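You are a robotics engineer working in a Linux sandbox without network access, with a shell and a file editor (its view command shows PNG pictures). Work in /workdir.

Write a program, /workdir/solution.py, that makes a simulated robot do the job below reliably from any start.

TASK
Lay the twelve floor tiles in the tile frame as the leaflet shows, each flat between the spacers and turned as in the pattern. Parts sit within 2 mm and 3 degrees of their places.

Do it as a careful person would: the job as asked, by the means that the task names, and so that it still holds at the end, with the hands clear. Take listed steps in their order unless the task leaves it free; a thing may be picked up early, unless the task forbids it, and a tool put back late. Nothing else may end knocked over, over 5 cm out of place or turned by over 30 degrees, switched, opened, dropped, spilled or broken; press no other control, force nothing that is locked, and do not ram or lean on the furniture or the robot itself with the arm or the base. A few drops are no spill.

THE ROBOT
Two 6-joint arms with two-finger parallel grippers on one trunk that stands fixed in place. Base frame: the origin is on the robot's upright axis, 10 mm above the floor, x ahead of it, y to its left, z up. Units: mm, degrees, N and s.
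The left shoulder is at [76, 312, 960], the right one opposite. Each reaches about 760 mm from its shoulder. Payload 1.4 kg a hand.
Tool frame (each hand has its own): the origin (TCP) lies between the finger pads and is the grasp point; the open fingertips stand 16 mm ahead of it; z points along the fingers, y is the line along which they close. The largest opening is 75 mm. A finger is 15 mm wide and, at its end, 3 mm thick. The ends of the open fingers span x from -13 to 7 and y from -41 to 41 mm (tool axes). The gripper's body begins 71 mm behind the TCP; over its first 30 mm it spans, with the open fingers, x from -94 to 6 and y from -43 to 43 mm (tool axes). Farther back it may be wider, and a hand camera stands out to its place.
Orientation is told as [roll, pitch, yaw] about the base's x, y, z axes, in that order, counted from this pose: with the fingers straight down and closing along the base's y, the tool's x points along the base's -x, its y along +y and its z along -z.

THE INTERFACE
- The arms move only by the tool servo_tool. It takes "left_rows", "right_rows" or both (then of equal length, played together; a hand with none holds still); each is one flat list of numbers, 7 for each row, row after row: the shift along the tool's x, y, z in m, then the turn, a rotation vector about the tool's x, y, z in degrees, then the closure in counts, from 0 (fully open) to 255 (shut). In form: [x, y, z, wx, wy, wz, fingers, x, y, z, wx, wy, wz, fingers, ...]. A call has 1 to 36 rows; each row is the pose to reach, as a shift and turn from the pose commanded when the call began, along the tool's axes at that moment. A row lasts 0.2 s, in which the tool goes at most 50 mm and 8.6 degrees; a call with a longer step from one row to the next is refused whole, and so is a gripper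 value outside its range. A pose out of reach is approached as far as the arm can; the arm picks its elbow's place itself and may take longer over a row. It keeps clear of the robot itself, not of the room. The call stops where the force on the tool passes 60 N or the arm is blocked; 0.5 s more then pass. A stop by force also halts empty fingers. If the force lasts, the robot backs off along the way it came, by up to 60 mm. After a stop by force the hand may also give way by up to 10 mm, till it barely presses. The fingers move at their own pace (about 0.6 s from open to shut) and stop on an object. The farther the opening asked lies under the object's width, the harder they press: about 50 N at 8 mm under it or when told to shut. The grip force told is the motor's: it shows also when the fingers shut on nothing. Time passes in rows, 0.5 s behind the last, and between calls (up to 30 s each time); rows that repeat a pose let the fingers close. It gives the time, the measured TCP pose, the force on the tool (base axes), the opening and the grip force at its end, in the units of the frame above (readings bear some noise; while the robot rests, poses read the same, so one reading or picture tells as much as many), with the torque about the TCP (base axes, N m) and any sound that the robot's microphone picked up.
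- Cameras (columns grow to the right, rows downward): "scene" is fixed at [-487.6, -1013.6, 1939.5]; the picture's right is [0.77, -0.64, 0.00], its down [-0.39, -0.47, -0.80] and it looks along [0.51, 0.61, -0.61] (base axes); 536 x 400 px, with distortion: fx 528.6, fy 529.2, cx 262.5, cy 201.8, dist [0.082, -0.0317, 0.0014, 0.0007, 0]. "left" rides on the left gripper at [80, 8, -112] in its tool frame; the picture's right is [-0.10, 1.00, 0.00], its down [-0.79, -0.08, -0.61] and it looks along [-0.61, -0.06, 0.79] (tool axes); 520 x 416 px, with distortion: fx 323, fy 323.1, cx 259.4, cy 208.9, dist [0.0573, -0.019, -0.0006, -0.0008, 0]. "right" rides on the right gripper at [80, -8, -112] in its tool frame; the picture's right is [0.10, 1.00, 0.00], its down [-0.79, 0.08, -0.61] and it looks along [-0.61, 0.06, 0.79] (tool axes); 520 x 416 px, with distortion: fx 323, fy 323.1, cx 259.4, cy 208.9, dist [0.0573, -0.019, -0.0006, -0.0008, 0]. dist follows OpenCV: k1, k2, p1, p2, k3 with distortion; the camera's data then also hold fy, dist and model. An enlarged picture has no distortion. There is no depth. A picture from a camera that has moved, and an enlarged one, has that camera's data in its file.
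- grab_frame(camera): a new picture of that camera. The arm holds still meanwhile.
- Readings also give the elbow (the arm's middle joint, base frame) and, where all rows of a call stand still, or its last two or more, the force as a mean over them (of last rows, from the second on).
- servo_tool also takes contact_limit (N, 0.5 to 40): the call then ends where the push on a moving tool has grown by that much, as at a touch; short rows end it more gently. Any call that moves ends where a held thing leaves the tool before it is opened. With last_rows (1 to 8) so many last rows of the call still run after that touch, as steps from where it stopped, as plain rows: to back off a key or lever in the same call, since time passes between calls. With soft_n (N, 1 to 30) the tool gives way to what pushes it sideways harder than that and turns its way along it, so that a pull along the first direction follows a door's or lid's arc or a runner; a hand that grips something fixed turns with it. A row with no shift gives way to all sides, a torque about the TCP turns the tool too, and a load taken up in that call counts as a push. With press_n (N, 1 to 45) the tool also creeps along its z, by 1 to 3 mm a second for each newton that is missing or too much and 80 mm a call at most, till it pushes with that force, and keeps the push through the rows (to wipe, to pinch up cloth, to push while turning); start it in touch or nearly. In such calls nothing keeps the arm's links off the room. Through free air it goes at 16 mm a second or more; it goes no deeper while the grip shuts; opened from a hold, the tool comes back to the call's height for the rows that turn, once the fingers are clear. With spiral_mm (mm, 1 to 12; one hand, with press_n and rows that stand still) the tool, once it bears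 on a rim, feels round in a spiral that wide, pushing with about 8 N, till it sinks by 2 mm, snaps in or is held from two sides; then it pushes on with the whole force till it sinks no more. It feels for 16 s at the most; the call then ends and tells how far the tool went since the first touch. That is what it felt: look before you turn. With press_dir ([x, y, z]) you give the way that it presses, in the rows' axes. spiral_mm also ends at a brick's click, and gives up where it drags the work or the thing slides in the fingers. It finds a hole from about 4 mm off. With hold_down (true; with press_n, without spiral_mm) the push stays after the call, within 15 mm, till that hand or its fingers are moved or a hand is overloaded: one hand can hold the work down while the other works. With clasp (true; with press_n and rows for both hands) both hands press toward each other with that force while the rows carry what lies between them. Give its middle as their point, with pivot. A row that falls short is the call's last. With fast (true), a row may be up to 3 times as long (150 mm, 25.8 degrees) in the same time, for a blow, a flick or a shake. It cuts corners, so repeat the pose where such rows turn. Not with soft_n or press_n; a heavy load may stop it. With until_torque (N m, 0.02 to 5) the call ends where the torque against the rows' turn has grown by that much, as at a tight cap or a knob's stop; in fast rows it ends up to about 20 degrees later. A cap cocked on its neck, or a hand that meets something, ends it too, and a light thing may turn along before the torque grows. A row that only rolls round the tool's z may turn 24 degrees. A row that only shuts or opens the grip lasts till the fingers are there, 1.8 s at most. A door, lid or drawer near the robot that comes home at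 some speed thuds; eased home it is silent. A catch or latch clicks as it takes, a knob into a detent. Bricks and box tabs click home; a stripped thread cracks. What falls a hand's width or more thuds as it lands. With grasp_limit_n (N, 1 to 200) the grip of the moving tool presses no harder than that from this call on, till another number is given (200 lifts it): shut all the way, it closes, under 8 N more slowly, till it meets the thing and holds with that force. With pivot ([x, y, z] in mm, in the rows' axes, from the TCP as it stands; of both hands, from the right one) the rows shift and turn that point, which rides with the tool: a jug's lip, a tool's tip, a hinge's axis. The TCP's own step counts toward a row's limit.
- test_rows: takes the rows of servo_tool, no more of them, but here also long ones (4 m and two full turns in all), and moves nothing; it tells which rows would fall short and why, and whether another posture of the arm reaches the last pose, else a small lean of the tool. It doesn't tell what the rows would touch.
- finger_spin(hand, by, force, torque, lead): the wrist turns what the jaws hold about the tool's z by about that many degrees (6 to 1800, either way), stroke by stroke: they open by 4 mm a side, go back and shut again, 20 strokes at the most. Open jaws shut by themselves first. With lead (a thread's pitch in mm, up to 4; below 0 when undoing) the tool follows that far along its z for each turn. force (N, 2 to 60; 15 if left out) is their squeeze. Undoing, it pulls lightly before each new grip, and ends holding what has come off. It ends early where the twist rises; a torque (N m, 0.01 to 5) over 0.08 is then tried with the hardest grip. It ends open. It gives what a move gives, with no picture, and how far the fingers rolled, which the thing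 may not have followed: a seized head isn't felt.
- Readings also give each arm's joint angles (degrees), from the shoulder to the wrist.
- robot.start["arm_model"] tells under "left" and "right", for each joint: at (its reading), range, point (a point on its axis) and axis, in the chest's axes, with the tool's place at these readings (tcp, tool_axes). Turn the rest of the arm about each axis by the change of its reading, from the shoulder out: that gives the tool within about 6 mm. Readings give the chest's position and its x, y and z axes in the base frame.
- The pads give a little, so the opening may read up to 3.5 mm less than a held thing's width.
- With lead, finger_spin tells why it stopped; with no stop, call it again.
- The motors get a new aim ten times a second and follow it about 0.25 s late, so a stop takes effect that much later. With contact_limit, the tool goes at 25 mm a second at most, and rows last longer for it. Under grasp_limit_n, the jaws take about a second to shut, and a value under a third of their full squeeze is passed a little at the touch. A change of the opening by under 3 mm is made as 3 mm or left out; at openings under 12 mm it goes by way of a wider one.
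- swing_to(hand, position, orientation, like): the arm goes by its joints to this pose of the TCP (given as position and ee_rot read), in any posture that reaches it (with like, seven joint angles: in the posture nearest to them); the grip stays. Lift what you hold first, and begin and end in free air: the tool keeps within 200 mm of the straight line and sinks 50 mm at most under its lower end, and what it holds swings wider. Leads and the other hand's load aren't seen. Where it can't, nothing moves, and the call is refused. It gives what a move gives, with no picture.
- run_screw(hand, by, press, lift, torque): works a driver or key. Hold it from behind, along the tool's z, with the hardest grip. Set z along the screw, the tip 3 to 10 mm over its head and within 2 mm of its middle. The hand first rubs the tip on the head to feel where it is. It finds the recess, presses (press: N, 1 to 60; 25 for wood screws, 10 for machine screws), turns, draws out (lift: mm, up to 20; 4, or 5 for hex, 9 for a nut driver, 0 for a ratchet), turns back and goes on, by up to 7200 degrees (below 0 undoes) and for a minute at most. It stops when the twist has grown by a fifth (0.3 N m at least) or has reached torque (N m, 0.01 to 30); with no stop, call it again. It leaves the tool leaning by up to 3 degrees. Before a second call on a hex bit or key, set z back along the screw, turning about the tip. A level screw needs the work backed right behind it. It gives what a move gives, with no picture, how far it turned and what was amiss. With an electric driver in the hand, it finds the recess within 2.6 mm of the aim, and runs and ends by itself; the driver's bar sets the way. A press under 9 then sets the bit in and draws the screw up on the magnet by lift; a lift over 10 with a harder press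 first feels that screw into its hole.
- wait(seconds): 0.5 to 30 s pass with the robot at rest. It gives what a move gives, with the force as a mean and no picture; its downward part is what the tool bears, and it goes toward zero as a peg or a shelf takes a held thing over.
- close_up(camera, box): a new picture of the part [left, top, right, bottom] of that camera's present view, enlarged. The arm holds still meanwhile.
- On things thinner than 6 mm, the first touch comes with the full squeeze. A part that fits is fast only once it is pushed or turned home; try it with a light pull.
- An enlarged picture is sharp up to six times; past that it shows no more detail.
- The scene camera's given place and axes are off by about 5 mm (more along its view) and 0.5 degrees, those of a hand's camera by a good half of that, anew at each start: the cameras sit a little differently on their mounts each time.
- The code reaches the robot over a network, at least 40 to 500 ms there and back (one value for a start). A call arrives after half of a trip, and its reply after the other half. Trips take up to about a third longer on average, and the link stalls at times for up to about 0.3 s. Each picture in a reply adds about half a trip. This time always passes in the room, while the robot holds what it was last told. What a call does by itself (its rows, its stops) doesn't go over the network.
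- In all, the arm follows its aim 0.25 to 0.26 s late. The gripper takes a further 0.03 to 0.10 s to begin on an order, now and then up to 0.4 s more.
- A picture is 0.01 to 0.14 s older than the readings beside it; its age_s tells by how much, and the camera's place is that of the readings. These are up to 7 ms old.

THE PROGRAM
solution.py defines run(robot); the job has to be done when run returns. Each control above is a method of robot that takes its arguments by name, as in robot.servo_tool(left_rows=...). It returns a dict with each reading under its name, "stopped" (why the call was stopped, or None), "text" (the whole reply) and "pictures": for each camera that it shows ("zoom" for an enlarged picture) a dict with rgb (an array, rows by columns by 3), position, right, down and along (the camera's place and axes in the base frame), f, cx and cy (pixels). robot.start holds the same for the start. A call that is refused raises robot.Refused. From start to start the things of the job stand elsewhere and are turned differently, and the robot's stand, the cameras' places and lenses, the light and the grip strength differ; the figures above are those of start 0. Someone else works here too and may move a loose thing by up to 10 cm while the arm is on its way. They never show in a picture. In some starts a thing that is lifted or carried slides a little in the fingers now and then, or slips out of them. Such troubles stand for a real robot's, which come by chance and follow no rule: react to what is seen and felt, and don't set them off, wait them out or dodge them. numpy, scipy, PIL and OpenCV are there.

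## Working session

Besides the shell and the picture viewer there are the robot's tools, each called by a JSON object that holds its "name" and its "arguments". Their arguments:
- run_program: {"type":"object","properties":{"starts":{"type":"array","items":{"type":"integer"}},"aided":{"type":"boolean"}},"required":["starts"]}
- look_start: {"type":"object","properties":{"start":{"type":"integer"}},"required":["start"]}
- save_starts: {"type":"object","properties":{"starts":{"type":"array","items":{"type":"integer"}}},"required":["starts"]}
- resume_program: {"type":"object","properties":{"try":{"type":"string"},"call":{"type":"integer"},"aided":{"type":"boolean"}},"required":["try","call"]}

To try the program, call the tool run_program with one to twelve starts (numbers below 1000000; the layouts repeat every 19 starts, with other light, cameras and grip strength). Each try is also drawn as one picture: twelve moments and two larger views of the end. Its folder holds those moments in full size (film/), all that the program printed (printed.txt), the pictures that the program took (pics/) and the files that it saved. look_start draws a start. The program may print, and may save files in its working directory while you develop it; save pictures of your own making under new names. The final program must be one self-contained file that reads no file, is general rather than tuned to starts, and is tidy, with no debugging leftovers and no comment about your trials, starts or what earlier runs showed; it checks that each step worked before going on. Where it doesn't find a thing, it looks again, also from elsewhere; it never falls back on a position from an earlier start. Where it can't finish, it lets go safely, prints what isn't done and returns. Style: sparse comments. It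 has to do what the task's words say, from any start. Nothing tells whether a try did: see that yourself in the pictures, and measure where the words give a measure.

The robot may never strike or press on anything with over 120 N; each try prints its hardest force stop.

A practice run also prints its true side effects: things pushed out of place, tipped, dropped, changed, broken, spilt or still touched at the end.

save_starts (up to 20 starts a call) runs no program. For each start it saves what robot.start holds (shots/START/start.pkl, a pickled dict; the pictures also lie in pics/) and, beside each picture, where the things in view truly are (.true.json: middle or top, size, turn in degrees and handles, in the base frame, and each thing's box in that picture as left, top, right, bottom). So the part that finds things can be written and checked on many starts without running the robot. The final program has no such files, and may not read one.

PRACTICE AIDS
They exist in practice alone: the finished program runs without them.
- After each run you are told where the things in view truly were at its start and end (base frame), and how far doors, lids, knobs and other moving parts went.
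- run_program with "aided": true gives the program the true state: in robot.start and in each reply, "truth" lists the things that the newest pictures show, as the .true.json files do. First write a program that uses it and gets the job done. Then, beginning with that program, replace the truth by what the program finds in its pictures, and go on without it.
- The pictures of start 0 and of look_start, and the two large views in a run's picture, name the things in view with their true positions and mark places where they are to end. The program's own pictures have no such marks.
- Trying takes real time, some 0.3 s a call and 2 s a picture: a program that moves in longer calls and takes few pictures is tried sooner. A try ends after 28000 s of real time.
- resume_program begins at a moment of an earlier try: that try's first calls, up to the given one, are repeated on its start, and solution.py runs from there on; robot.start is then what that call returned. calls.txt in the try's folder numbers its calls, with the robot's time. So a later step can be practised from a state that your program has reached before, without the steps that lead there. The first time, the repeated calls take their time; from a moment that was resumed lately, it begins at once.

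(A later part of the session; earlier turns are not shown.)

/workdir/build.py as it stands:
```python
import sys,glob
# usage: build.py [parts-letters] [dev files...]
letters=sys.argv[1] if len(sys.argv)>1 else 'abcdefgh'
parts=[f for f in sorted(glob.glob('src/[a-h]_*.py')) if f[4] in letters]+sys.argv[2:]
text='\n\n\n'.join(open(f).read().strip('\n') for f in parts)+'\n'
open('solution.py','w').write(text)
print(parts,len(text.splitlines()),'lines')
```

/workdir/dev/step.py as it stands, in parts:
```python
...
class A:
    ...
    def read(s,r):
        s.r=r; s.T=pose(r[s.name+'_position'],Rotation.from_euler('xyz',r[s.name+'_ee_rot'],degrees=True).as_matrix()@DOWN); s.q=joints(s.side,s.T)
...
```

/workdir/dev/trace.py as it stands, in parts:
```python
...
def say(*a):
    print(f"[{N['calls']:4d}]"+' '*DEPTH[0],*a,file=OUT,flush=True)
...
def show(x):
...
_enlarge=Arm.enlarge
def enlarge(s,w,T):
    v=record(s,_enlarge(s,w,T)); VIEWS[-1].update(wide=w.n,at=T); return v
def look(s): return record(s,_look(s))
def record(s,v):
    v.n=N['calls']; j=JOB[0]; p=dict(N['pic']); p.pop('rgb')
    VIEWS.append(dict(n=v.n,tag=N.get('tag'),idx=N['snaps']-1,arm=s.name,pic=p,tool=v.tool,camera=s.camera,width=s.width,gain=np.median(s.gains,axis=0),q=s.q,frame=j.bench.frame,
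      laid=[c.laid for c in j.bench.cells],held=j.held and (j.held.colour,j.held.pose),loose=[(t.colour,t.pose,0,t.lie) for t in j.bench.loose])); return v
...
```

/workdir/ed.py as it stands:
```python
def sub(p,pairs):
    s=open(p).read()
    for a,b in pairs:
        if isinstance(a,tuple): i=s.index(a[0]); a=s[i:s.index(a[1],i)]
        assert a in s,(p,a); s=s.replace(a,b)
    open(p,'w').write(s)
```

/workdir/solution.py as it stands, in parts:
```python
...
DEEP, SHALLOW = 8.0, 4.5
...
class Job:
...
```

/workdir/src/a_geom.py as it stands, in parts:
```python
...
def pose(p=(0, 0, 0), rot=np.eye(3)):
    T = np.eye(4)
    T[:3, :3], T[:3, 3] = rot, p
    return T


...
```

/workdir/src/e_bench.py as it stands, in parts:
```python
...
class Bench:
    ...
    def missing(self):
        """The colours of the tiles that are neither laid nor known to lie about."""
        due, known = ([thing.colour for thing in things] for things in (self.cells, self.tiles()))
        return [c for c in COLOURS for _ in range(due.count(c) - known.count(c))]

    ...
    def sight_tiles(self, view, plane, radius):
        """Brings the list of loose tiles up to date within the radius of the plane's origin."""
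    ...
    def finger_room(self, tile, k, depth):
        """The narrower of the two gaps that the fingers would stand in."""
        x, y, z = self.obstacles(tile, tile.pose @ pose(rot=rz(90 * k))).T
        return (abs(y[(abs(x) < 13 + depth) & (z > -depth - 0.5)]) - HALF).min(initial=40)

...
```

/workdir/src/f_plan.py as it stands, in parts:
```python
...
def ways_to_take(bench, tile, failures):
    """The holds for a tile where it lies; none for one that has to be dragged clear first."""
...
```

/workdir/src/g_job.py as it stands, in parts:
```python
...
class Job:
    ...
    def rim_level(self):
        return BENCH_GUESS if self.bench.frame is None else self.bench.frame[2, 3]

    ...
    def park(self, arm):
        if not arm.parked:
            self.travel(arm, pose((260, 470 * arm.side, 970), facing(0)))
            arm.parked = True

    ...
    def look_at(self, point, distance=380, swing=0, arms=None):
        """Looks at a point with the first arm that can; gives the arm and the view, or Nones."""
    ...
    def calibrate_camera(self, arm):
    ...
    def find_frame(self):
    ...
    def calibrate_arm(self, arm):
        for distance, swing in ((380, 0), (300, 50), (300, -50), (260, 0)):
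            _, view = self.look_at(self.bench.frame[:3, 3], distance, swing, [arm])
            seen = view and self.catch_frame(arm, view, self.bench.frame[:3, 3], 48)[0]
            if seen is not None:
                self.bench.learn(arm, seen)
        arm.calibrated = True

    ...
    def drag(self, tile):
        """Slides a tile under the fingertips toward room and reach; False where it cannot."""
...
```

```bash
cd /workdir; cat src/g_job.py
```

```text
# ---------------------------------------------------------------- the job

BENCH_GUESS = 760
FRAME_SEARCH = [(500, 100), (480, 240), (520, -40), (400, 100), (600, 100), (480, 380), (480, -180)]
TILE_SEARCH = [(440, 330), (440, 520), (570, 520), (570, 330), (440, -180), (440, -380), (570, -380), (570, -180),
               (440, 80), (590, 80), (310, 80), (320, 400), (320, -250), (480, 680), (480, -540)]
PICK_LIMITS = np.array([1.2, 1.2, 0.7, 1.2, 1.2, 1.2])
HOVER_LIMITS = np.array([1.5, 1.5, 3, 1.5, 1.5, 1.5])
CELL_LIMITS = np.array([0.4, 0.4, 2.4, 1.2, 1.2, 0.5])
SPACER_HEIGHT = THICK - SEATED_TOP + SPACER_TOP
UNDERSIDE = pose((0, 0, -THICK))
DRAG_PRESS = 12
MOST_STEPS, MOST_SECONDS = 80, 6000


class Job:
    def __init__(self, robot):
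        self.arms = [Arm(robot, name) for name in SIDES]
        self.bench = Bench(self.arms)
        self.spot, self.held, self.origin, self.frame_found = None, None, None, False
        self.failures, self.drags, self.trail, self.given_up, self.rounds = [], [], [], 0, 0

    # ---- getting about

    def rim_level(self):
        return BENCH_GUESS if self.bench.frame is None else self.bench.frame[2, 3]

    def lifted(self, T):
        """T at a height for travel, which is greater while a tile is or may be upset."""
        tiles = self.bench.loose + [self.held] * bool(self.held)
        upset = len(self.bench.laid()) + sum(t.lie == FACE_UP for t in tiles) < len(self.bench.cells)
        return raised(T, max(0, self.rim_level() + 66 + 30 * upset - T[2, 3]))

    def travel(self, arm, T):
        stations = [self.lifted(arm.tool), self.lifted(T), T]
        arm.go(*[B for A, B in zip([arm.tool] + stations, stations) if B is T or norm(gap(A, B)) > 2])
        arm.synchronise()
        arm.trim *= 0.7

    def park(self, arm):
        if not arm.parked:
            self.travel(arm, pose((260, 470 * arm.side, 970), facing(0)))
            arm.parked = True

    def visit(self, arm, T):
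        for other in self.arms:
            if other is not arm:
                self.park(other)
        self.travel(arm, T)

    def look_at(self, point, distance=380, swing=0, arms=None):
        """Looks at a point with the first arm that can; gives the arm and the view, or Nones."""
        for arm in arms or sorted(self.arms, key=lambda a: (not a.holding, -a.side * (point[1] + 20))):
            T = arm.viewpoint(np.array(point, float), distance, swing)
            if T is not None:
                self.visit(arm, T)
                return arm, arm.look()
        return None, None

    # ---- finding things

    def calibrate_camera(self, arm):
        best = 0
        for y, lean in ((200, -10), (330, -10), (120, 10)):
            self.visit(arm, pose((270, y * arm.side, 900), facing(0, lean)))
            pictures = []
            for opening in (22, 49, FULL_OPENING):
                arm.grip(opening)
                pictures.append((arm.snap(TIPS), arm.width))
            camera, share = fit_camera(pictures, arm.mount)
            if share > best:
                arm.camera, best = camera, share
            if share > 0.8:
                break

    def catch_frame(self, arm, view, near, radius):
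        """Seeks the frame in a view; gives its pose if most of it shows, and where to look next."""
        score, guesses = guess_frame(view, pose(near), radius)
        if score < 0.15:
            return None, None
        if self.bench.frame is not None:
            guesses = [T @ pose(rot=rz(180 * (T[:2, 0] @ self.bench.frame[:2, 0] < 0))) for T in guesses]
        blockers = [view.tool @ self.held.pose] if arm.holding else []
        seen, matched = self.bench.fit_frame(view, guesses, FAR_DOUBT, blockers)
        if seen is None or tilt_of(seen) > 9:
            return None, guesses[0]
        return seen if matched > 300 else None, seen

    def find_frame(self):
        known = [] if self.bench.frame is None else [self.bench.frame[:2, 3]]
        for swing, place in itertools.product((0, 35), known + FRAME_SEARCH):
            point = (*place, self.rim_level())
            for _ in range(3):
                arm, view = self.look_at(point, swing=swing)
                seen, guess = self.catch_frame(arm, view, point, 240) if arm else (None, None)
                if seen is not None:
                    self.bench.learn(arm, seen, afresh=True)
                    self.frame_found = True
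                    return
                if guess is None:
                    break
                point = guess[:3, 3]
        raise Setback("the frame is nowhere to be seen")

    def calibrate_arm(self, arm):
        for distance, swing in ((380, 0), (300, 50), (300, -50), (260, 0)):
            _, view = self.look_at(self.bench.frame[:3, 3], distance, swing, [arm])
            seen = view and self.catch_frame(arm, view, self.bench.frame[:3, 3], 48)[0]
            if seen is not None:
                self.bench.learn(arm, seen)
        arm.calibrated = True

    def survey(self):
        """Looks for missing tiles, first where one was last handled, and from ever new sides."""
        bench, sides, examined = self.bench, ((340, 0), (300, 40), (300, -40)), []
        for (distance, swing), place in [*itertools.product(sides, self.trail), *itertools.product(sides, TILE_SEARCH)]:
            if len(bench.missing()) <= self.given_up:
                break
            plane = pose((*place, self.rim_level() + 7))
            arm, view = self.look_at(plane[:3, 3], distance - 30 * self.rounds, swing + 15 * self.rounds)
            if not arm:
                continue
            bench.sight_tiles(view, plane, 230)
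            for colour in sorted(set(bench.missing())) if self.trail or swing else ():
                for suspect in find_blocks(view, colour, plane, 200, bench.tiles()):
                    if colour in bench.missing() and sum(apart(suspect.pose, T) < 45 for T in examined) < 2:
                        examined.append(suspect.pose)
                        self.examine(suspect)
                        break
        self.given_up = len(bench.missing())

    def examine(self, suspect):
        """Looks from several sides at what may be a tile that is not lying flat and face up."""
        plane = pose((*suspect.middle()[:2], self.rim_level() + 7))
        views = [self.look_at(plane[:3, 3], 260, swing + 15 * self.rounds)[1] for swing in (50, 0, -50)]
        views = list(filter(None, views))
        tile = len(views) > 1 and identify(views, suspect, plane, self.bench.tiles())
        if tile:
            self.bench.loose.append(tile)

    def spot_is_free(self, place):
        taken = [apply(self.bench.frame, RIM_OUTLINE)] + [apply(t.pose, 1.6 * TILE_OUTLINE) for t in self.bench.loose]
        return norm(np.vstack(taken)[:, :2] - place[:2], axis=1).min() > 60

    def find_spot(self):
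        """A bare patch of bench between the arms, for turning tiles and handing them over."""
        if self.spot is not None and self.spot_is_free(self.spot):
            return
        level, self.spot = self.rim_level() - RIM_HEIGHT, None
        for swing, centre in itertools.product((0, 30), ((330, 0), (330, -90), (330, 90), (420, -100))):
            arm, view = self.look_at((*centre, level), 330, swing)
            if not arm:
                continue
            rgb, valid = view.plan(pose((*centre, level)), 80, 2)
            image = np.log(cv2.medianBlur(np.clip(rgb, 1, 255).astype(np.uint8), 9) + 10.0)
            busy = (np.hypot(*np.gradient(image, axis=(0, 1))).max(2) > 0.035) | ~valid
            room = 2 * cv2.distanceTransform(np.pad(~busy, 1).astype(np.uint8), cv2.DIST_L2, 5)[1:-1, 1:-1]
            places = centre + 2 * (np.argwhere(room[::3, ::3] > 55) * 3 - 80)
            for place in sorted(places, key=lambda p: norm(p - (340, 0))):
                if place[0] >= 250 and self.spot_is_free(place):
                    self.spot = np.array([*place, level + THICK])
                    return

    def sight_held(self, arm, view):
        """Measures how the tile sits between the fingers."""
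        laid = [self.bench.frame @ c.laid for c in self.bench.laid()]
        tile = arm.measure(view, self.held.colour, view.tool @ self.held.pose, laid, self.held.lie)
        if not (tile.sure and arm.holding):
            raise Setback("the tile is not seen in the fingers")
        self.held.pose = inv(view.tool) @ tile.pose
        return tile.pose

    def sight_cell(self, arm, cell):
        view = arm.look()
        tile = self.sight_held(arm, view)
        return self.bench.sight_frame(arm, view, [tile]) @ cell.pose

    # ---- handling a tile

    def hover(self, arm, tile, T):
        """Looks at the tile from over the tool pose T; gives it as seen, or None where it lies otherwise."""
        self.trail = [tile.pose[:2, 3]]
        self.visit(arm, raised(T, 42))
        view = arm.look()
        if tile.lie == FACE_UP:
            found = self.bench.sight_tiles(view, pose(tile.pose[:3, 3]), 150)
        else:
            others = slabs(t for t in self.bench.tiles() if t is not tile)
            seen = fit_tile(view, tile.colour, tile.pose, others, lie=tile.lie)
            found = [seen] * bool(seen.sure and abs(gap(seen.pose, tile.pose)).max() < 14)
            self.bench.loose += found
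        same = [t for t in found if t.colour == tile.colour and apart(t.pose, tile.pose) < 25
                and abs(wrap(yaw_of(t.pose) - yaw_of(tile.pose))) < 10]
        if tile in self.bench.loose:
            self.bench.loose.remove(tile)
        if same and not self.bench.covered(same[0]):
            return same[0]

    def pick(self, tile, hold, depth):
        """Takes the tile up; False where it turns out to lie otherwise than planned."""
        arm, k, lean = hold
        self.failures.append((tile.pose, hold))
        tile = self.hover(arm, tile, tile.pose @ grasp(k, lean, lie=tile.lie))
        if not tile:
            return False
        self.reach_round(arm, tile, k, lean, depth)
        self.held = Tile(tile.colour, inv(arm.tool) @ tile.pose, lie=tile.lie)
        self.origin = np.r_[tile.pose[:2, 3], tile.corners()[:, 2].min() + THICK]
        self.bench.loose.remove(tile)
        arm.grip(0)
        if not arm.holding:
            raise Setback("the fingers shut on something else")
        arm.go(raised(arm.tool, 20), pace=6)
        self.failures.pop()
        return True

    def reach_round(self, arm, tile, k, lean, depth):
        """Brings the open fingers down on either side of the tile, less deep where room is short."""
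        depth = max(depth, SHALLOW, key=lambda d: min(8, self.bench.finger_room(tile, k, d)))
        hand = grasp(k, lean, depth, tile.lie)
        spare = np.clip((self.bench.finger_room(tile, k, depth) - 3) / 2, 0.8, 8)
        arm.grip(2 * (HALF + spare))
        above = tile.pose @ pose((0, 0, 7 - apply(hand, FINGERTIPS)[:, 2].min())) @ hand
        arm.go(above, pace=10)
        if not arm.settle(above, HOVER_LIMITS * min(1, spare / 3)):
            raise Setback("the fingers do not get over the tile")
        arm.go(tile.pose @ hand, pace=4)
        first, others = tile.pose, slabs(t for t in self.bench.loose if t is not tile)
        for _ in range(3):
            if not arm.settle(tile.pose @ hand, PICK_LIMITS):
                break
            seen = arm.measure(arm.look(), tile.colour, tile.pose, others, tile.lie)
            if not seen.sure or abs(gap(seen.pose, first)).max() > 9:
                raise Setback("the tile is not between the fingers")
            tile.pose = seen.pose
            if arm.misfit(tile.pose @ hand, PICK_LIMITS, np.eye(4))[0] < 1.5:
                return
        raise Setback("the fingers do not get round the tile")

    def let_go(self, arm, opening):
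        arm.grip(opening)
        self.held = None
        arm.sink(-8)
        arm.go(raised(arm.tool, 30), pace=10)
        arm.grip(FULL_OPENING)

    def set_down(self, arm, T):
        """Lowers the tile till the bench bears it."""
        self.visit(arm, raised(T, 25) @ inv(self.held.pose))
        with contextlib.suppress(Setback):
            self.sight_held(arm, arm.look())
        target = T @ inv(self.held.pose)
        arm.go(raised(target, 8), pace=8)
        arm.settle(raised(target, 8), 2 * HOVER_LIMITS)
        for depth in (8, 14, 20):
            arm.go(raised(target, -depth), pace=3)
            if arm.tool[2, 3] > target[2, 3] - depth + 4:
                break
        if self.held.lie == FACE_UP:
            self.bench.loose.append(Tile(self.held.colour, arm.tool @ self.held.pose))
        self.trail = [T[:2, 3]]
        self.let_go(arm, 2 * HALF + 14)

    def roll(self, tile):
        """Turns a tile from face down onto its edge, or from its edge face up; False where it cannot."""
        self.find_spot()
        choice = self.spot is not None and plan_roll(self.bench, tile, self.spot, self.failures)
        if not choice:
            return self.drag(tile)
        hold, stage = choice
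        if self.pick(tile, hold, DEEP):
            self.set_down(hold[0], stage)
        return True

    def drag(self, tile):
        """Slides a tile under the fingertips toward room and reach; False where it cannot."""
        tries = sum(apart(T, tile.pose) < 15 for T in self.drags)
        choice = self.bench.can_slide(tile) and tries < 4 and plan_drag(self.bench, tile, tries)
        if not choice:
            return False
        arm, touch, shift = choice
        self.drags.append(tile.pose)
        seen = self.hover(arm, tile, touch)
        if seen:
            touch = pose((seen.pose - tile.pose)[:3, 3]) @ touch
            self.bench.loose.remove(seen)
            arm.grip(0)
            arm.go(raised(touch, 8), pace=8)
            arm.settle(raised(touch, 8), HOVER_LIMITS)
            arm.go(*(raised(T, -DRAG_PRESS) for T in (touch, pose(shift) @ touch)), pace=3)
            self.let_go(arm, 0)
        return True

    def lay(self, arm, cell):
        away = -2 * self.bench.neighbours(cell).sum(0)
        self.visit(arm, self.bench.frame @ cell.pose @ pose(away + (0, 0, 34)) @ inv(self.held.pose))
        for outward in (0, 0, 0.5, -0.5):
            seat = self.sight_cell(arm, cell)
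            above, beside = (seat @ pose(away + (0, 0, height)) @ inv(self.held.pose) for height in (24, 12))
            if arm.margin(seat @ inv(self.held.pose)) < 0:
                raise Setback("the cell is out of reach with this hold")
            arm.go(above, pace=8)
            arm.settle(above, HOVER_LIMITS)
            arm.go(beside, pace=4)
            if self.insert(arm, cell, outward):
                self.let_go(arm, 2 * HALF + 3)
                return
            arm.sink(-8)
            arm.go(above, pace=6)
        raise Setback("the tile does not go into its cell")

    def insert(self, arm, cell, outward):
        """Centres the tile just over the spacers and sinks it; True if it is then between them."""
        for attempt in range(5):
            seat = self.sight_cell(arm, cell)
            target = pose(rz(arm.q[0])[:, 0] * outward) @ seat @ pose((0, 0, SPACER_HEIGHT + 5 - THICK))
            point = self.held.pose @ UNDERSIDE
            if arm.misfit(target, CELL_LIMITS, point, 5.7)[0] < 1.3 + 0.1 * attempt:
                break
            arm.settle(target, CELL_LIMITS, point, 5.7)
        else:
            return False
        for extra in (-1.5, 2, 6):
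            height = (inv(seat) @ arm.tool @ self.held.pose)[2, 3]
            if height < 3.2:
                break
            arm.sink(height + extra)
        seat = self.sight_cell(arm, cell)
        return apply(inv(seat) @ arm.tool @ self.held.pose, TILE_OUTLINE)[:, 2].max() < SPACER_HEIGHT - 0.3

    def inspect(self, cell):
        """Looks closely at a cell, and counts its tile as laid only if it is seated there."""
        bench, cell.laid, view = self.bench, None, None
        for swing in (0, 40, -40):
            arm, new_view = self.look_at((bench.frame @ cell.pose)[:3, 3], 235, swing,
                                         sorted(self.arms, key=lambda a: a.parked))
            if not arm:
                continue
            view = new_view
            frame = bench.sight_frame(arm, view, [bench.frame @ cell.pose])
            cell.laid = bench.seated(arm.enlarge(view, frame @ cell.pose), frame, cell)
            if cell.laid is not None:
                bench.drop_laid()
                return True
        if view:
            bench.sight_tiles(view, bench.frame @ cell.pose, 120)
        return False

    # ---- the whole job

    def fill(self, cell):
        """One step toward having the cell filled; False where no tile can be brought to it."""
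        bench = self.bench
        seat = bench.frame @ cell.pose
        self.failures = self.failures[-12:]
        there_already = any(t.colour == cell.colour and abs(gap(t.pose, seat)).max() < 6 for t in bench.loose)
        if there_already and self.inspect(cell):
            return True
        self.find_spot()
        choice = plan(bench, cell, self.spot, self.failures)
        if choice is None:
            return any(self.drag(t) for t in bench.loose if t.colour == cell.colour)
        tile, hold, stage = choice
        tight = stage is None and bench.fingers_in_joints(cell, hold[1])
        if self.pick(tile, hold, SHALLOW if tight else DEEP):
            if stage is None:
                self.failures.append((seat, hold))
                self.lay(hold[0], cell)
                self.failures.pop()
                self.trail = [seat[:2, 3]]
                self.inspect(cell)
            else:
                self.set_down(hold[0], stage)
        return True

    def free_hands(self):
        """Sets down a tile that is still held, and draws closed fingers clear."""
        for arm in self.arms:
            if arm.holding and self.held:
                self.find_spot()
                spot = self.origin if self.spot is None else self.spot
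                places = [resting(spot, rz(yaw), self.held.lie) for yaw in range(0, 360, 15)]
                self.set_down(arm, max(places, key=lambda T: arm.margin(T @ inv(self.held.pose))))
            elif arm.closure:
                self.trail.insert(0, arm.tool[:2, 3])
                self.let_go(arm, arm.width + 4)

    def step(self):
        """Does the next thing that is due; False when there is none."""
        for arm in self.arms:
            if arm.camera is arm.mount:
                self.calibrate_camera(arm)
        if not self.frame_found:
            self.find_frame()
        self.free_hands()
        for arm in self.arms[::-1]:
            if not arm.calibrated:
                self.calibrate_arm(arm)
        self.survey()
        upset = [t for t in self.bench.loose if t.lie != FACE_UP and not self.bench.covered(t)]
        if any(map(self.roll, upset)) or any(self.fill(cell) for cell in self.order() if cell.laid is None):
            for cell in self.bench.cells:
                cell.checked = False
            return True
        for cell in self.order():
            if cell.laid is not None and not cell.checked:
                cell.checked = self.inspect(cell)
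                if not cell.checked:
                    return True
        self.failures, self.given_up, self.rounds = [], 0, self.rounds + 1
        return len(self.bench.laid()) < len(self.bench.cells) and self.rounds < 3

    def order(self):
        """Row by row from the far one, and along each row toward the robot."""
        row_way, column_way = np.sign(self.bench.frame[0, [1, 0]] + 1e-9)
        return sorted(self.bench.cells, key=lambda c: (-row_way * c.row, -column_way * c.column))

    def work(self):
        for _ in range(MOST_STEPS):
            try:
                if max(arm.reply["time_s"] for arm in self.arms) > MOST_SECONDS or not self.step():
                    break
            except Setback as setback:
                print(f"Setback: {setback}.")
                self.frame_found &= not isinstance(setback, FrameLost)
        for _ in range(3):
            with contextlib.suppress(Setback):
                self.free_hands()
                for arm in self.arms:
                    self.park(arm)
        undone = [f"{c.colour} tile in row {c.row + 1}, column {c.column + 1}"
                  for c in self.bench.cells if c.laid is None]
        print("Not laid, or not seen to be seated: " + "; ".join(undone) if undone else "All twelve tiles are laid.")


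def run(robot):
    Job(robot).work()
```

```bash
cd /workdir; cat ed.py f.sh pv.py endv.py chk.py u3.py lib.py; ls runs | tail -30; df -h . | tail -1
```

```text
def sub(p,pairs):
    s=open(p).read()
    for a,b in pairs:
        if isinstance(a,tuple): i=s.index(a[0]); a=s[i:s.index(a[1],i)]
        assert a in s,(p,a); s=s.replace(a,b)
    open(p,'w').write(s)
#!/bin/bash
awk -v a=$2 -v b=$3 '{n=substr($0,2,4)+0} n>=a&&n<=b' runs/$1/trace.txt | tr -s ' ' | cut -c1-135
from lib import *
import os
d='runs/'+sys.argv[1]; p=d+'/pics' if os.path.exists(d+'/pics') else 'keep/'+sys.argv[1]
fs=sorted(glob.glob(p+'/*_zoom.png'),key=lambda f:int(f.split('/')[-1].split('_')[0]))
ns=[int(l.split()[0]) for l in open(d+'/calls.txt') if 'close_up' in l]
pick=[min(range(len(ns)),key=lambda i:abs(ns[i]-int(n))) for n in sys.argv[2:]]
print([(ns[i],fs[i].split('/')[-1]) for i in pick])
grid([cv2.resize(cv2.imread(fs[i]),(420,336)) for i in pick],3,'v/lost.png')
import sys,glob,cv2,json,numpy as np
ims=[]
for d in sorted(glob.glob(f'runs/{sys.argv[1]}_start*')):
    fs=sorted(glob.glob(d+'/pics/*_zoom.png'),key=lambda f:int(f.split('/')[-1].split('_')[0]))
    im=cv2.imread(fs[-6])[:330]; im=cv2.resize(im,None,fx=.75,fy=.75,interpolation=cv2.INTER_AREA)
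    cv2.putText(im,d.split('start')[-1],(5,22),0,.7,(0,255,0),2); ims.append(im)
while len(ims)%3: ims.append(ims[0]*0)
cv2.imwrite('v/ends.png',np.vstack([np.hstack(ims[k:k+3]) for k in range(0,len(ims),3)]))
import sys,numpy as np
def check(text):
    for ln in text.strip().split('\n'):
        s,f,*ts=[p.split() for p in ln.split(';')]
        fx,fy,fz,fa=map(float,f); c,sn=np.cos(np.radians(fa)),np.sin(np.radians(fa))
        worst=0;wa=0;dz=set();cells={}
        for col,*v in ts:
            x,y,z,a=map(float,v); u,w=c*(x-fx)+sn*(y-fy),-sn*(x-fx)+c*(y-fy)
            i,j=round(u/53+1.5),round(w/53+1); worst=max(worst,np.hypot(u-(i-1.5)*53,w-(j-1)*53))
            k=round((a-fa)/90); wa=max(wa,abs(a-fa-90*k)); dz.add(z-fz); cells[j,i]=col+str(k%4)
        print(s[0],len(ts),'max off %.1f mm, %.0f deg'%(worst,wa),'dz',dz,' '.join(cells.get((j,i),'--') for j in range(3) for i in range(4)))
if __name__=='__main__': check(sys.stdin.read())
from lib import *
# for every block seen: choose 3 near views that show it, run identify
for s in map(int,sys.argv[1:]):
    R=Run(f'027_start{s}'); ns=sorted(n for n,v in R.V.items() if v['tag']=='mess'); V={n:R.view(n)[0] for n in ns}; b=R.view(ns[0])[1]; level=b.frame[2,3]+7; ex=[]; t0=time.time()
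    for n,v in V.items():
        d=v.tool[:3,:3]@ry(-24)[:,2]; plane=pose(v.pose[:3,3]+d*(level-v.pose[2,3])/d[2])
        b.sight_tiles(v,plane,230)
        for c in sorted(set(b.missing())):
            for su in find_blocks(v,c,plane,200,b.tiles()):
                if c in b.missing() and sum(apart(su.pose,T)<45 for T in ex)<2:
                    ex.append(su.pose); m=su.middle()
                    vs=sorted([w for w in V.values() if w.shows(m+1.3*TILE_OUTLINE).all()],key=lambda w:norm(w.pose[:3,3]-m))[:3]
                    t1=time.time(); t=len(vs)>1 and identify(vs,su,pose((*m[:2],level)),b.tiles())
                    print(s,n,c,su.lie,m.round(),f'{su.match:.2f} ->',t and (t.lie,t.middle().round(),round(yaw_of(t.pose)),round(tilt_of(t.pose)),f'{t.match:.2f}'),round(time.time()-t1),'s')
                    if t: b.loose.append(t)
                    break
    print(s,'missing',b.missing(),round(time.time()-t0),'s')
import glob,pickle,sys,json,time
for f in sorted(glob.glob('/workdir/src/[a-h]_*.py')): exec(compile(open(f).read(),f,'exec'))
from sv import mont
np.set_printoptions(precision=2,suppress=True,linewidth=200,floatmode='fixed')
def truth(s):
    out={}
    for f in sorted(glob.glob(f'/workdir/shots/{s}/pics/*.true.json')):
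        for t in json.load(open(f))['things']: out[(t['name'],*t['centre'][:2])]=t
    return list(out.values())
def dots(im,view,pts,c=(0,255,0),r=0):
    for p in view.project(pts)[0]:
        if abs(p).max()<2000: cv2.circle(im,(int(round(p[0])),int(round(p[1]))),r,c,-1)
def bgr(view): return np.clip(view.rgb[...,::-1],0,255).astype(np.uint8).copy()
class Run:
    def __init__(s,d):
        s.d=d if d.startswith('runs') else 'runs/'+d; L=pickle.load(open(s.d+'/log.pkl','rb')); s.V={v['n']:v for v in L['views']}; s.obs=L['obs']
        import os,shutil
        k='keep/'+s.d[5:]
        if not os.path.exists(k): os.makedirs('keep',exist_ok=True); shutil.move(s.d+'/pics',k)
        s.files=sorted(glob.glob(k+'/*_zoom.png'),key=lambda f:int(f.split('/')[-1].split('_')[0]))
        for i,v in enumerate(L['views']): v.setdefault('idx',i+6)
    def view(s,n):
        e=s.V[n]; p=dict(e['pic'],rgb=cv2.imread(s.files[e['idx']])[...,::-1])
        v=View(p,e['tool'],e['camera'],e['width'],e['gain']); b=Bench.__new__(Bench); b.cells=[Cell(c,r) for r in range(3) for c in range(4)]
        for c,l in zip(b.cells,e['laid']): c.laid=l
        b.frame=e['frame']; b.loose=[Tile(*t) for t in e['loose']]
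        return v,b,e
def overlay(v,items,sc=2,box=None):
    im=cv2.resize(bgr(v),None,fx=sc,fy=sc,interpolation=cv2.INTER_CUBIC)
    for edges,T,bl in items:
        P,px,n,due=v.find_edges(edges,T,2,bl); eye=apply(inv(T),v.pose[:3,3]); E=edges[(edges[:,11:].reshape(-1,2,4)@(*eye,-1)>0).all(1)]
        if len(E):
            E=E[v.shows(apply(T,E[:,:3]),bl)]
            for p in v.project(apply(T,E[:,:3]))[0]: cv2.circle(im,tuple(int(round(x)) for x in (p+.5)*sc-.5),1,(255,0,255),-1)
        at=v.project(apply(T,P))[0]; m=((px-at)*n).sum(1)
        for p in at[abs(m)<.9]: cv2.circle(im,tuple(int(round(x)) for x in (p+.5)*sc-.5),1,(0,255,0),-1)
    return im if box is None else im[box[1]*sc:box[3]*sc,box[0]*sc:box[2]*sc]
def grid(ims,cols,out='v/tmp.png'):
    ims=list(ims)
    while len(ims)%cols: ims.append(ims[0]*0)
    cv2.imwrite(out,np.vstack([np.hstack(ims[k:k+cols]) for k in range(0,len(ims),cols)]))
023_start6
024_start3
025_start38
025_start39
025_start40
025_start41
025_start42
025_start43
025_start44
025_start45
025_start46
025_start47
025_start48
025_start49
026_start1009
026_start20317
026_start50
026_start51
026_start52
026_start53
026_start54
026_start55
026_start56
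026_start777215
027_start40
027_start43
027_start45
027_start48
027_start53
027_start55
/dev/vda        252G  8.8G   73G  11% /
```

```bash
cd /workdir; cp -r src src_bak6; python3 - <<'E'
from ed import sub
sub('dev/trace.py',[("def enlarge(s,w,T):\n    v=record(s,_enlarge(s,w,T))","def enlarge(s,w,T,*a):\n    v=record(s,_enlarge(s,w,T,*a))")])
E
cat > dev/short.py <<'E'
_step=Job.step
def step(s):
    if N['calls']>260: return False
    return _step(s)
Job.step=step
E
python3 build.py abcdefg dev/trace.py dev/short.py; python3 -c "import ast;ast.parse(open('solution.py').read())"; sed -n 120,135p runs/026_start20317/calls.txt | cut -c1-100
```

```text
['src/a_geom.py', 'src/b_arm.py', 'src/c_shapes.py', 'src/d_vision.py', 'src/e_bench.py', 'src/f_plan.py', 'src/g_job.py', 'dev/trace.py', 'dev/short.py'] 1661 lines
120 252.7 s servo_tool
121 255.3 s servo_tool
122 259.4 s servo_tool
123 260.2 s swing_to
124 261.8 s servo_tool
125 264.1 s servo_tool
126 266.5 s servo_tool
127 268.1 s servo_tool
128 271.8 s servo_tool
129 272.6 s swing_to
130 272.7 s close_up
131 281.6 s servo_tool
132 286.0 s servo_tool
133 286.8 s swing_to
134 286.9 s close_up
135 289.6 s servo_tool
```

{"name": "resume_program", "arguments": {"try": "026_start20317", "call": 130}}

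```text
start 20317: the program ran to its end; ended at 826 s after 286 calls; force stops 0; side effects: none; picture: runs/028_start20317/film.png
truly, at the start (base frame, mm): tile frame middle [559.0, 44.0, 751.0], turned 91.0 degrees; red corner tile middle [579.0, -300.0, 760.0], turned 156.0 degrees; blue border tile middle [534.0, 342.0, 760.0], turned 161.0 degrees; blue border tile middle [545.0, -378.0, 760.0], turned 167.0 degrees; red corner tile middle [521.0, 425.0, 760.0], turned 25.0 degrees; blue border tile middle [511.0, 243.0, 760.0], turned -94.0 degrees; yellow centre tile middle [523.0, -457.0, 760.0], turned -17.0 degrees; yellow centre tile middle [600.0, 318.0, 760.0], turned -5.0 degrees; blue border tile middle [488.0, -277.0, 760.0], turned 77.0 degrees; red corner tile middle [444.0, -435.0, 760.0], turned -106.0 degrees; blue border tile middle [607.0, 399.0, 760.0], turned 176.0 degrees; blue border tile middle [466.0, -356.0, 760.0], turned -17.0 degrees; red corner tile middle [593.0, 236.0, 760.0], turned -5.0 degrees; second tile board middle [505.0, -367.0, 746.0], turned -105.0 degrees; first tile board middle [559.0, 321.0, 746.0], turned -95.0 degrees
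truly, at the end (base frame, mm): tile frame middle [559.0, 43.0, 751.0], turned 91.0 degrees; red corner tile middle [609.0, -109.0, 748.0], turned 175.0 degrees; blue border tile middle [612.0, 72.0, 763.0], turned -89.0 degrees; blue border tile middle [545.0, -378.0, 760.0], turned 167.0 degrees; red corner tile middle [521.0, 425.0, 760.0], turned 25.0 degrees; blue border tile middle [614.0, 17.0, 763.0], turned -89.0 degrees; yellow centre tile middle [523.0, -457.0, 760.0], turned -17.0 degrees; yellow centre tile middle [600.0, 318.0, 760.0], turned -5.0 degrees; blue border tile middle [488.0, -277.0, 760.0], turned 77.0 degrees; red corner tile middle [614.0, -36.0, 763.0], turned -179.0 degrees; blue border tile middle [607.0, 399.0, 760.0], turned 176.0 degrees; blue border tile middle [466.0, -356.0, 760.0], turned -17.0 degrees; second tile board middle [505.0, -367.0, 746.0], turned -105.0 degrees; first tile board middle [559.0, 321.0, 746.0], turned -95.0 degrees
Not laid, or not seen to be seated: red tile in row 1, column 4; blue tile in row 2, column 1; yellow tile in row 2, column 2; yellow tile in row 2, column 3; blue tile in row 2, column 4; red tile in row 3, column 1; blue tile in row 3, column 2; blue tile in row 3, column 3; red tile in row 3, column 4
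```

```bash
cd /workdir; ./f.sh 028_start20317 30 300 | grep -v -e settle -e sink -e sight_cell
```

```text
[ 33] -> catch_frame (None, <[608.00 60.00 760.00] y3.0 t0.0>)
[ 36] -> catch_frame (None, <[572.00 56.00 760.00] y3.0 t0.0>)
[ 39] -> catch_frame (<[576.22 27.33 780.16] y92.7 t5.1>, <[576.22 27.33 780.16] y92.7 t5.1>)
[ 46] -> catch_frame (<[561.75 55.37 767.14] y93.1 t1.7>, <[561.75 55.37 767.14] y93.1 t1.7>)
[ 46] learn right False [ 0.67 -8.68 0.73 -1.02 1.34 -0.80]
[ 50] -> catch_frame (<[557.95 46.69 763.87] y91.9 t0.7>, <[557.95 46.69 763.87] y91.9 t0.7>)
[ 50] learn right False [ 2.54 -1.17 -1.02 0.10 0.66 0.06]
[ 54] -> catch_frame (<[554.83 43.54 765.21] y91.2 t0.4>, <[554.83 43.54 765.21] y91.2 t0.4>)
[ 54] learn right False [ 2.62 0.52 -2.86 -0.39 0.00 0.10]
[ 58] -> catch_frame (<[556.82 43.24 762.99] y91.5 t0.1>, <[556.82 43.24 762.99] y91.5 t0.1>)
[ 65] -> catch_frame (<[561.96 41.52 762.39] y91.6 t0.1>, <[561.96 41.52 762.39] y91.6 t0.1>)
[ 65] learn left False [-5.11 1.47 0.49 0.09 0.05 -0.18]
[ 69] -> catch_frame (<[547.37 45.14 763.84] y91.5 t1.2>, <[547.37 45.14 763.84] y91.5 t1.2>)
[ 69] learn left False [10.22 -5.32 -2.14 1.14 0.13 0.04]
[ 73] -> catch_frame (<[558.00 45.15 761.03] y91.3 t1.1>, <[558.00 45.15 761.03] y91.3 t1.1>)
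[ 73] learn left False [ 0.13 -1.07 0.46 -0.30 1.01 -0.00]
[ 76] -> catch_frame (<[553.39 44.02 760.54] y91.7 t0.1>, <[553.39 44.02 760.54] y91.7 t0.1>)
[ 79] -> sight_tiles 5 found, 5 loose
[ 82] -> sight_tiles 3 found, 6 loose
[ 85] -> sight_tiles 4 found, 6 loose
[ 88] -> sight_tiles 6 found, 6 loose
[ 95] -> sight_tiles 4 found, 10 loose
[ 98] -> sight_tiles 5 found, 12 loose
[ 98] fill cell00
[ 104] -> plan (red<[ 436.30 -436.58 769.35] y164.2 t1.1> 0.91, (R, 3, 38), None)
[ 104] pick red<[ 436.30 -436.58 769.35] y164.2 t1.1> 0.91 (R, 3, 38) 8.00
[ 111] -> sight_tiles 5 found, 12 loose
[ 111] -> hover red<[ 436.12 -436.07 767.76] y164.2 t0.4> 0.98
[ 120] -> pick True w=48.1 f=50.1 calls=16
[ 146] -> insert True calls=18
[ 154] -> seated cell00 [ 0.07 0.68 0.09 -0.03 0.01 -0.06]
[ 154] fill cell10
[ 154] -> plan (blue<[503.45 250.15 766.10] y175.6 t1.5> 0.98, (L, 2, 38), None)
[ 154] pick blue<[503.45 250.15 766.10] y175.6 t1.5> 0.98 (L, 2, 38) 4.50
[ 161] -> sight_tiles 4 found, 11 loose
[ 161] -> hover blue<[505.91 249.52 770.34] y175.6 t0.7> 0.96
[ 170] -> pick True w=48.1 f=49.9 calls=16
[ 174] learn left True [-5.00 -6.25 -0.87 -0.07 0.48 -0.25]
[ 191] -> insert True calls=15
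[ 198] learn left False [ 4.86 5.26 1.45 -0.21 0.08 0.13]
[ 199] -> seated cell10 [ 0.82 0.01 0.08 0.01 0.04 -0.21]
[ 199] fill cell20
[ 199] -> plan (blue<[528.49 347.97 771.78] y70.8 t0.6> 0.98, (L, 0, 0), <[338.00 2.00 756.25] y45.0 t0.0>)
[ 199] pick blue<[528.49 347.97 771.78] y70.8 t0.6> 0.98 (L, 0, 0) 8.00
[ 203] -> sight_tiles 5 found, 10 loose
[ 203] -> hover blue<[525.76 355.21 767.30] y71.3 t0.5> 0.99
[ 218] -> pick True w=48.1 f=50.0 calls=19
[ 218] set_down L <[338.00 2.00 756.25] y45.0 t0.0>
[ 229] fill cell20
[ 233] -> plan (blue<[337.72 -0.06 754.52] y45.0 t0.7> 0.00, (L, 2, 33), None)
[ 233] pick blue<[337.72 -0.06 754.52] y45.0 t0.7> 0.00 (L, 2, 33) 4.50
[ 237] -> sight_tiles 1 found, 10 loose
[ 237] -> hover blue<[333.74 -4.14 756.88] y44.7 t0.3> 0.86
[ 246] -> pick True w=48.1 f=49.8 calls=13
[ 272] -> insert True calls=18
[ 279] learn left False [-6.42 0.74 -0.65 0.06 0.15 -0.10]
[ 280] -> seated cell20 [ 0.69 0.34 0.02 0.01 0.03 -0.20]
[ 283] state [ 1.27 1.80 -2.89 6.32 -0.93 -2.04 -2.01 -0.47 2.31 0.14 0.25 0.00 0.10 0.27 -0.21 1.71 -0.40 -1.42 -0.03 0.03 -0.81 -0.07
```

```bash
cd /workdir; cat > dev/dragtest.py <<'E'
def work(s):
    for arm in s.arms: s.calibrate_camera(arm)
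    s.find_frame()
    s.calibrate_arm(s.arms[1])
    p=np.array([609,-109.])
    for i in range(4):
        plane=pose((*p,s.rim_level()+7)); arm,v=s.look_at(plane[:3,3],300,0,[s.arms[1]]); s.bench.sight_tiles(v,plane,150)
        t=min((t for t in s.bench.loose if t.colour=='red'),key=lambda t:norm(t.pose[:2,3]-p)); p=t.pose[:2,3]
        say('TILE',show(t),[round(s.bench.finger_room(t,k,DEEP),1) for k in (0,1)],{show(h):round(c,1) for h,c in ways_to_take(s.bench,t,[]).items()})
        if i<3: s.drag(t)
    for a in s.arms: s.park(a)
Job.work=work
E
python3 build.py abcdefg dev/trace.py dev/dragtest.py
```

```text
['src/a_geom.py', 'src/b_arm.py', 'src/c_shapes.py', 'src/d_vision.py', 'src/e_bench.py', 'src/f_plan.py', 'src/g_job.py', 'dev/trace.py', 'dev/dragtest.py'] 1668 lines
```

{"name": "resume_program", "arguments": {"try": "026_start20317", "call": 130}}

```text
start 20317: the program ran to its end; ended at 497 s after 110 calls; force stops 0; side effects: none; picture: runs/029_start20317/film.png
truly, at the start (base frame, mm): tile frame middle [559.0, 44.0, 751.0], turned 91.0 degrees; red corner tile middle [579.0, -300.0, 760.0], turned 156.0 degrees; blue border tile middle [534.0, 342.0, 760.0], turned 161.0 degrees; blue border tile middle [545.0, -378.0, 760.0], turned 167.0 degrees; red corner tile middle [521.0, 425.0, 760.0], turned 25.0 degrees; blue border tile middle [511.0, 243.0, 760.0], turned -94.0 degrees; yellow centre tile middle [523.0, -457.0, 760.0], turned -17.0 degrees; yellow centre tile middle [600.0, 318.0, 760.0], turned -5.0 degrees; blue border tile middle [488.0, -277.0, 760.0], turned 77.0 degrees; red corner tile middle [444.0, -435.0, 760.0], turned -106.0 degrees; blue border tile middle [607.0, 399.0, 760.0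], turned 176.0 degrees; blue border tile middle [466.0, -356.0, 760.0], turned -17.0 degrees; red corner tile middle [593.0, 236.0, 760.0], turned -5.0 degrees; second tile board middle [505.0, -367.0, 746.0], turned -105.0 degrees; first tile board middle [559.0, 321.0, 746.0], turned -95.0 degrees
truly, at the end (base frame, mm): tile frame middle [559.0, 44.0, 751.0], turned 91.0 degrees; red corner tile middle [546.0, -125.0, 748.0], turned 179.0 degrees; blue border tile middle [534.0, 342.0, 760.0], turned 161.0 degrees; blue border tile middle [545.0, -378.0, 760.0], turned 167.0 degrees; red corner tile middle [521.0, 425.0, 760.0], turned 25.0 degrees; blue border tile middle [511.0, 243.0, 760.0], turned -94.0 degrees; yellow centre tile middle [523.0, -457.0, 760.0], turned -17.0 degrees; yellow centre tile middle [600.0, 318.0, 760.0], turned -5.0 degrees; blue border tile middle [488.0, -277.0, 760.0], turned 77.0 degrees; red corner tile middle [444.0, -435.0, 760.0], turned -106.0 degrees; blue border tile middle [607.0, 399.0, 760.0], turned 176.0 degrees; blue border tile middle [466.0, -356.0, 760.0], turned -17.0 degrees; red corner tile middle [593.0, 236.0, 760.0], turned -5.0 degrees; second tile board middle [505.0, -367.0, 746.0], turned -105.0 degrees; first tile board middle [559.0, 321.0, 746.0], turned -95.0 degrees
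```

```bash
cd /workdir; awk '{n=substr($0,2,4)+0} n>=58' runs/029_start20317/trace.txt | tr -s ' ' | cut -c1-260; cat mv4.py; python3 mv4.py 029_start20317 62 106
```

```text
[ 58] -> catch_frame (<[556.70 43.57 762.81] y91.5 t0.1>, <[556.70 43.57 762.81] y91.5 t0.1>)
[ 61] -> sight_tiles 1 found, 1 loose
[ 61] TILE red<[ 604.52 -111.59 758.29] y85.5 t0.2> 0.92 [np.float64(40.0), np.float64(3.6)] {'(R, 3, 28)': np.float64(19.9), '(R, 3, 33)': np.float64(20.1), '(R, 3, 38)': np.float64(20.6)}
[ 61] drag red<[ 604.52 -111.59 758.29] y85.5 t0.2> 0.92
[ 61] -> plan_drag (R, <[ 597.45 -114.04 774.90] y19.1 t142.0>, [-26.81 -22.50 0.00])
[ 64] -> sight_tiles 1 found, 1 loose
[ 64] -> hover red<[ 606.24 -111.86 756.83] y85.0 t0.5> 0.97
[ 67] -> settle calls=1 0.37
[ 76] -> sight_tiles 1 found, 1 loose
[ 76] TILE red<[ 585.55 -130.31 759.14] y89.7 t0.4> 0.93 [np.float64(40.0), np.float64(23.1)] {'(R, 3, 22)': np.float64(1.5), '(R, 3, 28)': np.float64(2.0), '(R, 3, 33)': np.float64(2.5), '(R, 3, 38)': np.float64(3.1)}
[ 76] drag red<[ 585.55 -130.31 759.14] y89.7 t0.4> 0.93
[ 76] -> plan_drag (R, <[ 580.92 -131.80 776.31] y17.9 t152.0>, [-35.00 0.00 0.00])
[ 79] -> sight_tiles 1 found, 1 loose
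[ 79] -> hover red<[ 587.70 -130.77 756.94] y89.3 t0.3> 0.97
[ 81] -> settle calls=0 0.75
[ 90] -> sight_tiles 1 found, 1 loose
[ 90] TILE red<[ 562.74 -130.18 759.10] y89.3 t0.4> 0.94 [np.float64(40.0), np.float64(22.3)] {'(R, 0, 28)': np.float64(2.5), '(R, 0, 33)': np.float64(2.5), '(R, 0, 38)': np.float64(3.1), '(R, 3, 16)': np.float64(1.4), '(R, 3, 22)': np.float64(1.4), '(R, 3, 28
[ 90] drag red<[ 562.74 -130.18 759.10] y89.3 t0.4> 0.94
[ 90] -> plan_drag (R, <[ 558.13 -131.73 776.28] y18.7 t152.0>, [-35.00 0.00 0.00])
[ 93] -> sight_tiles 1 found, 1 loose
[ 93] -> hover red<[ 564.34 -129.15 756.59] y89.1 t0.4> 0.98
[ 95] -> settle calls=0 0.92
[ 104] -> sight_tiles 1 found, 1 loose
[ 104] TILE red<[ 541.31 -127.69 758.80] y89.1 t0.7> 0.95 [np.float64(40.0), np.float64(19.1)] {'(R, 0, 16)': np.float64(1.1), '(R, 0, 22)': np.float64(1.4), '(R, 0, 28)': np.float64(2.0), '(R, 0, 33)': np.float64(2.5), '(R, 0, 38)': np.float64(3.1), '(R, 2, 0
[ 107] state [ 0.39 0.65 0.73 3.03 -0.78 -1.29 -10.16 7.56 -3.32 0.05 0.64 -0.00 -0.26 0.54 -0.59 1.90 -0.48 -1.21 -1.24 0.14 -1.53 -0.06 -0.13 0.00 556.42 43.05 762.71 91.49] spot None real 175 cpu 16
from lib import *
M=pickle.load(open(f'runs/{sys.argv[1]}/log.pkl','rb'))['moves']
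for m in M:
    if int(sys.argv[2])<=m['n']<=int(sys.argv[3]):
        T=forward(SIDES[m['arm']],m['q'])
        print(m['n'],m['who'][0][:2],'q',m['q'].round(1),'cmd-q',(m['last']-m['q']).round(1),'tcp',T[:3,3].round(1),'F',m['force'])
62 go q [19.20 49.80 76.40 13.30  0.50  1.40] cmd-q [-0.40  1.20  0.70 -0.80  0.60  0.40] tcp [ 605.20 -109.70  822.70] F [-1.0, -0.3, -0.6]
66 go q [19.30 53.20 77.60  8.60  0.50  1.20] cmd-q [ 0.50  1.80  0.90 -1.20 -0.00 -0.60] tcp [ 606.60 -108.60  792.40] F [-4.6, -1.9, 0.0]
67 sh q [19.30 53.70 77.80  8.70  0.40  1.20] cmd-q [-0.10  1.60 -0.50  0.90  0.00  0.00] tcp [ 603.60 -109.40  786.00] F [-1.5, -1.3, -0.6]
69 go q [17.70 49.20 90.50 -1.90  1.70  2.30] cmd-q [-0.40 -1.20  1.10  0.10  0.40  0.80] tcp [ 586.20 -129.20  777.40] F [1.2, 0.0, 1.4]
71 si q [17.70 48.40 90.30 -1.80  1.70  2.40] cmd-q [-0.10 -1.90 -0.10 -0.30  0.00  0.00] tcp [ 588.70 -127.60  785.00] F [1.5, 0.1, -0.3]
72 go q [17.70 45.00 88.90  2.90  1.70  2.40] cmd-q [ 0.00 -1.90 -0.90  0.70  0.00  0.10] tcp [ 590.00 -127.80  814.70] F [3.3, 1.4, -0.1]
74 go q [20.30 39.00 68.00 51.50  0.10  0.40] cmd-q [ 0.50  1.40 -1.40  0.90 -0.70 -0.80] tcp [ 514.80 -131.70  911.40] F [-1.1, 0.0, -0.5]
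77 go q [18.10 52.70 67.10 30.60  0.40  1.40] cmd-q [-0.40  1.20  0.90 -1.00  0.70  0.40] tcp [ 585.20 -128.40  819.10] F [-1.3, -0.8, -1.3]
81 go q [18.00 55.80 69.20 24.90  0.40  1.40] cmd-q [-0.50  1.60  0.60 -0.80  0.70 -0.10] tcp [ 588.60 -127.60  786.80] F [-4.1, -2.1, 0.0]
83 go q [19.10 50.20 83.50 13.60 -0.10  0.30] cmd-q [ 0.70 -1.20  1.20  0.60 -0.80 -0.80] tcp [ 564.50 -125.80  776.70] F [0.7, 0.9, 1.6]
85 si q [19.10 49.60 83.40 13.60 -0.20  0.30] cmd-q [-0.00 -2.10 -0.10 -0.10 -0.00  0.00] tcp [ 567.20 -125.70  782.50] F [0.0, 0.5, -1.2]
86 go q [19.10 46.90 81.40 18.40 -0.20  0.30] cmd-q [-0.00 -2.10 -0.90  0.80 -0.00  0.00] tcp [ 568.50 -125.00  811.30] F [-1.7, -0.6, -2.0]
88 go q [19.40 32.80 78.10 47.60 -0.10 -0.20] cmd-q [ 0.30 -1.60 -1.50  1.10  0.80 -0.20] tcp [ 494.50 -146.90  911.30] F [0.5, 0.4, -1.0]
91 go q [19.00 47.20 77.70 25.40  0.50  1.20] cmd-q [-0.50  1.40  0.10 -0.20  0.70  0.70] tcp [ 561.30 -127.30  818.50] F [-5.1, -1.3, -1.8]
95 go q [19.00 51.20 78.40 20.60  0.50  1.20] cmd-q [ 0.50  1.40  0.90 -1.00 -0.10  0.00] tcp [ 565.30 -125.90  785.60] F [3.5, 1.9, 0.3]
97 go q [20.30 46.00 91.80  9.30 -0.50 -0.00] cmd-q [ 0.50 -0.90  0.90  1.10 -0.50 -0.70] tcp [ 541.10 -123.30  776.40] F [-1.9, -1.3, 1.9]
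99 si q [20.40 45.40 91.70  9.30 -0.70 -0.00] cmd-q [-0.10 -2.10 -0.10 -0.10  0.10  0.00] tcp [ 543.40 -122.10  782.30] F [0.8, -0.2, -1.7]
100 go q [20.20 42.10 90.20 14.00 -0.60  0.00] cmd-q [ 0.20 -1.70 -1.20  1.00 -0.20 -0.00] tcp [ 544.30 -123.80  811.20] F [-4.4, -1.5, -1.4]
102 go q [19.90 45.50 52.20 70.70  0.20  0.30] cmd-q [-0.50  1.80 -2.00  1.00  0.80  0.60] tcp [ 496.30 -142.00  927.10] F [-2.4, 0.0, -0.8]
106 go q [-34.70   4.90 102.00  71.50   0.50  36.30] cmd-q [-0.50  1.00 -1.20  0.60  0.60  0.50] tcp [ 264.10 -471.60  967.60] F [1.2, -0.9, 0.6]
```

```bash
cd /workdir; cat > dev/upset.py <<'E'
class Done(Exception): pass
def fill(s,cell):
    say('END missing',s.bench.missing(),[show(t) for t in s.bench.loose if t.lie]); print('END missing',s.bench.missing(),[show(t) for t in s.bench.loose if t.lie])
    for a in s.arms: s.park(a)
    raise Done()
Job.fill=fill
_work=Job.work
def work(s):
    with contextlib.suppress(Done): _work(s)
Job.work=work
MOST_STEPS=20
E
python3 build.py abcdefg dev/trace.py dev/upset.py
```

```text
['src/a_geom.py', 'src/b_arm.py', 'src/c_shapes.py', 'src/d_vision.py', 'src/e_bench.py', 'src/f_plan.py', 'src/g_job.py', 'dev/trace.py', 'dev/upset.py'] 1667 lines
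```

{"name": "resume_program", "arguments": {"try": "026_start54", "call": 421}}

```text
start 54: the program ran to its end; ended at 1070 s after 140 calls; force stops 0; side effects: none; picture: runs/030_start54/film.png
truly, at the start (base frame, mm): tile frame middle [472.0, 68.0, 751.0], turned -66.0 degrees; red corner tile middle [463.0, -189.0, 761.0], turned -65.0 degrees; blue border tile middle [425.0, 390.0, 761.0], turned -11.0 degrees; blue border tile middle [443.0, -290.0, 761.0], turned 169.0 degrees; red corner tile middle [444.0, 479.0, 761.0], turned 56.0 degrees; blue border tile middle [427.0, 300.0, 761.0], turned -95.0 degrees; yellow centre tile middle [434.0, -375.0, 761.0], turned -146.0 degrees; yellow centre tile middle [517.0, 373.0, 761.0], turned -6.0 degrees; blue border tile middle [381.0, -192.0, 761.0], turned 79.0 degrees; red corner tile middle [342.0, -375.0, 761.0], turned -164.0 degrees; blue border tile middle [525.0, 455.0, 761.0], turned 175.0 degrees; blue border tile middle [382.0, -262.0, 761.0], turned -114.0 degrees; red corner tile middle [509.0, 292.0, 761.0], turned -6.0 degrees; second tile board middle [403.0, -281.0, 747.0], turned -103.0 degrees; first tile board middle [476.0, 377.0, 747.0], turned -96.0 degrees
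truly, at the end (base frame, mm): tile frame middle [472.0, 68.0, 751.0], turned -66.0 degrees; red corner tile middle [463.0, -189.0, 761.0], turned -65.0 degrees; blue border tile middle [509.0, 114.0, 764.0], turned -66.0 degrees; blue border tile middle [504.0, -5.0, 764.0], turned -156.0 degrees; red corner tile middle [488.0, 163.0, 764.0], turned -66.0 degrees; blue border tile middle [532.0, 65.0, 764.0], turned -66.0 degrees; yellow centre tile middle [330.0, -12.0, 749.0], turned -1.0 degrees; yellow centre tile middle [517.0, 373.0, 761.0], turned -6.0 degrees; blue border tile middle [381.0, -192.0, 761.0], turned 79.0 degrees; red corner tile middle [342.0, -375.0, 761.0], turned -164.0 degrees; blue border tile middle [525.0, 455.0, 761.0], turned 175.0 degrees; blue border tile middle [382.0, -262.0, 761.0], turned -114.0 degrees; red corner tile middle [554.0, 17.0, 764.0], turned -156.0 degrees; first tile board middle [476.0, 377.0, 747.0], turned -96.0 degrees; second tile board middle [403.0, -281.0, 747.0], turned -103.0 degrees
END missing [] []
```

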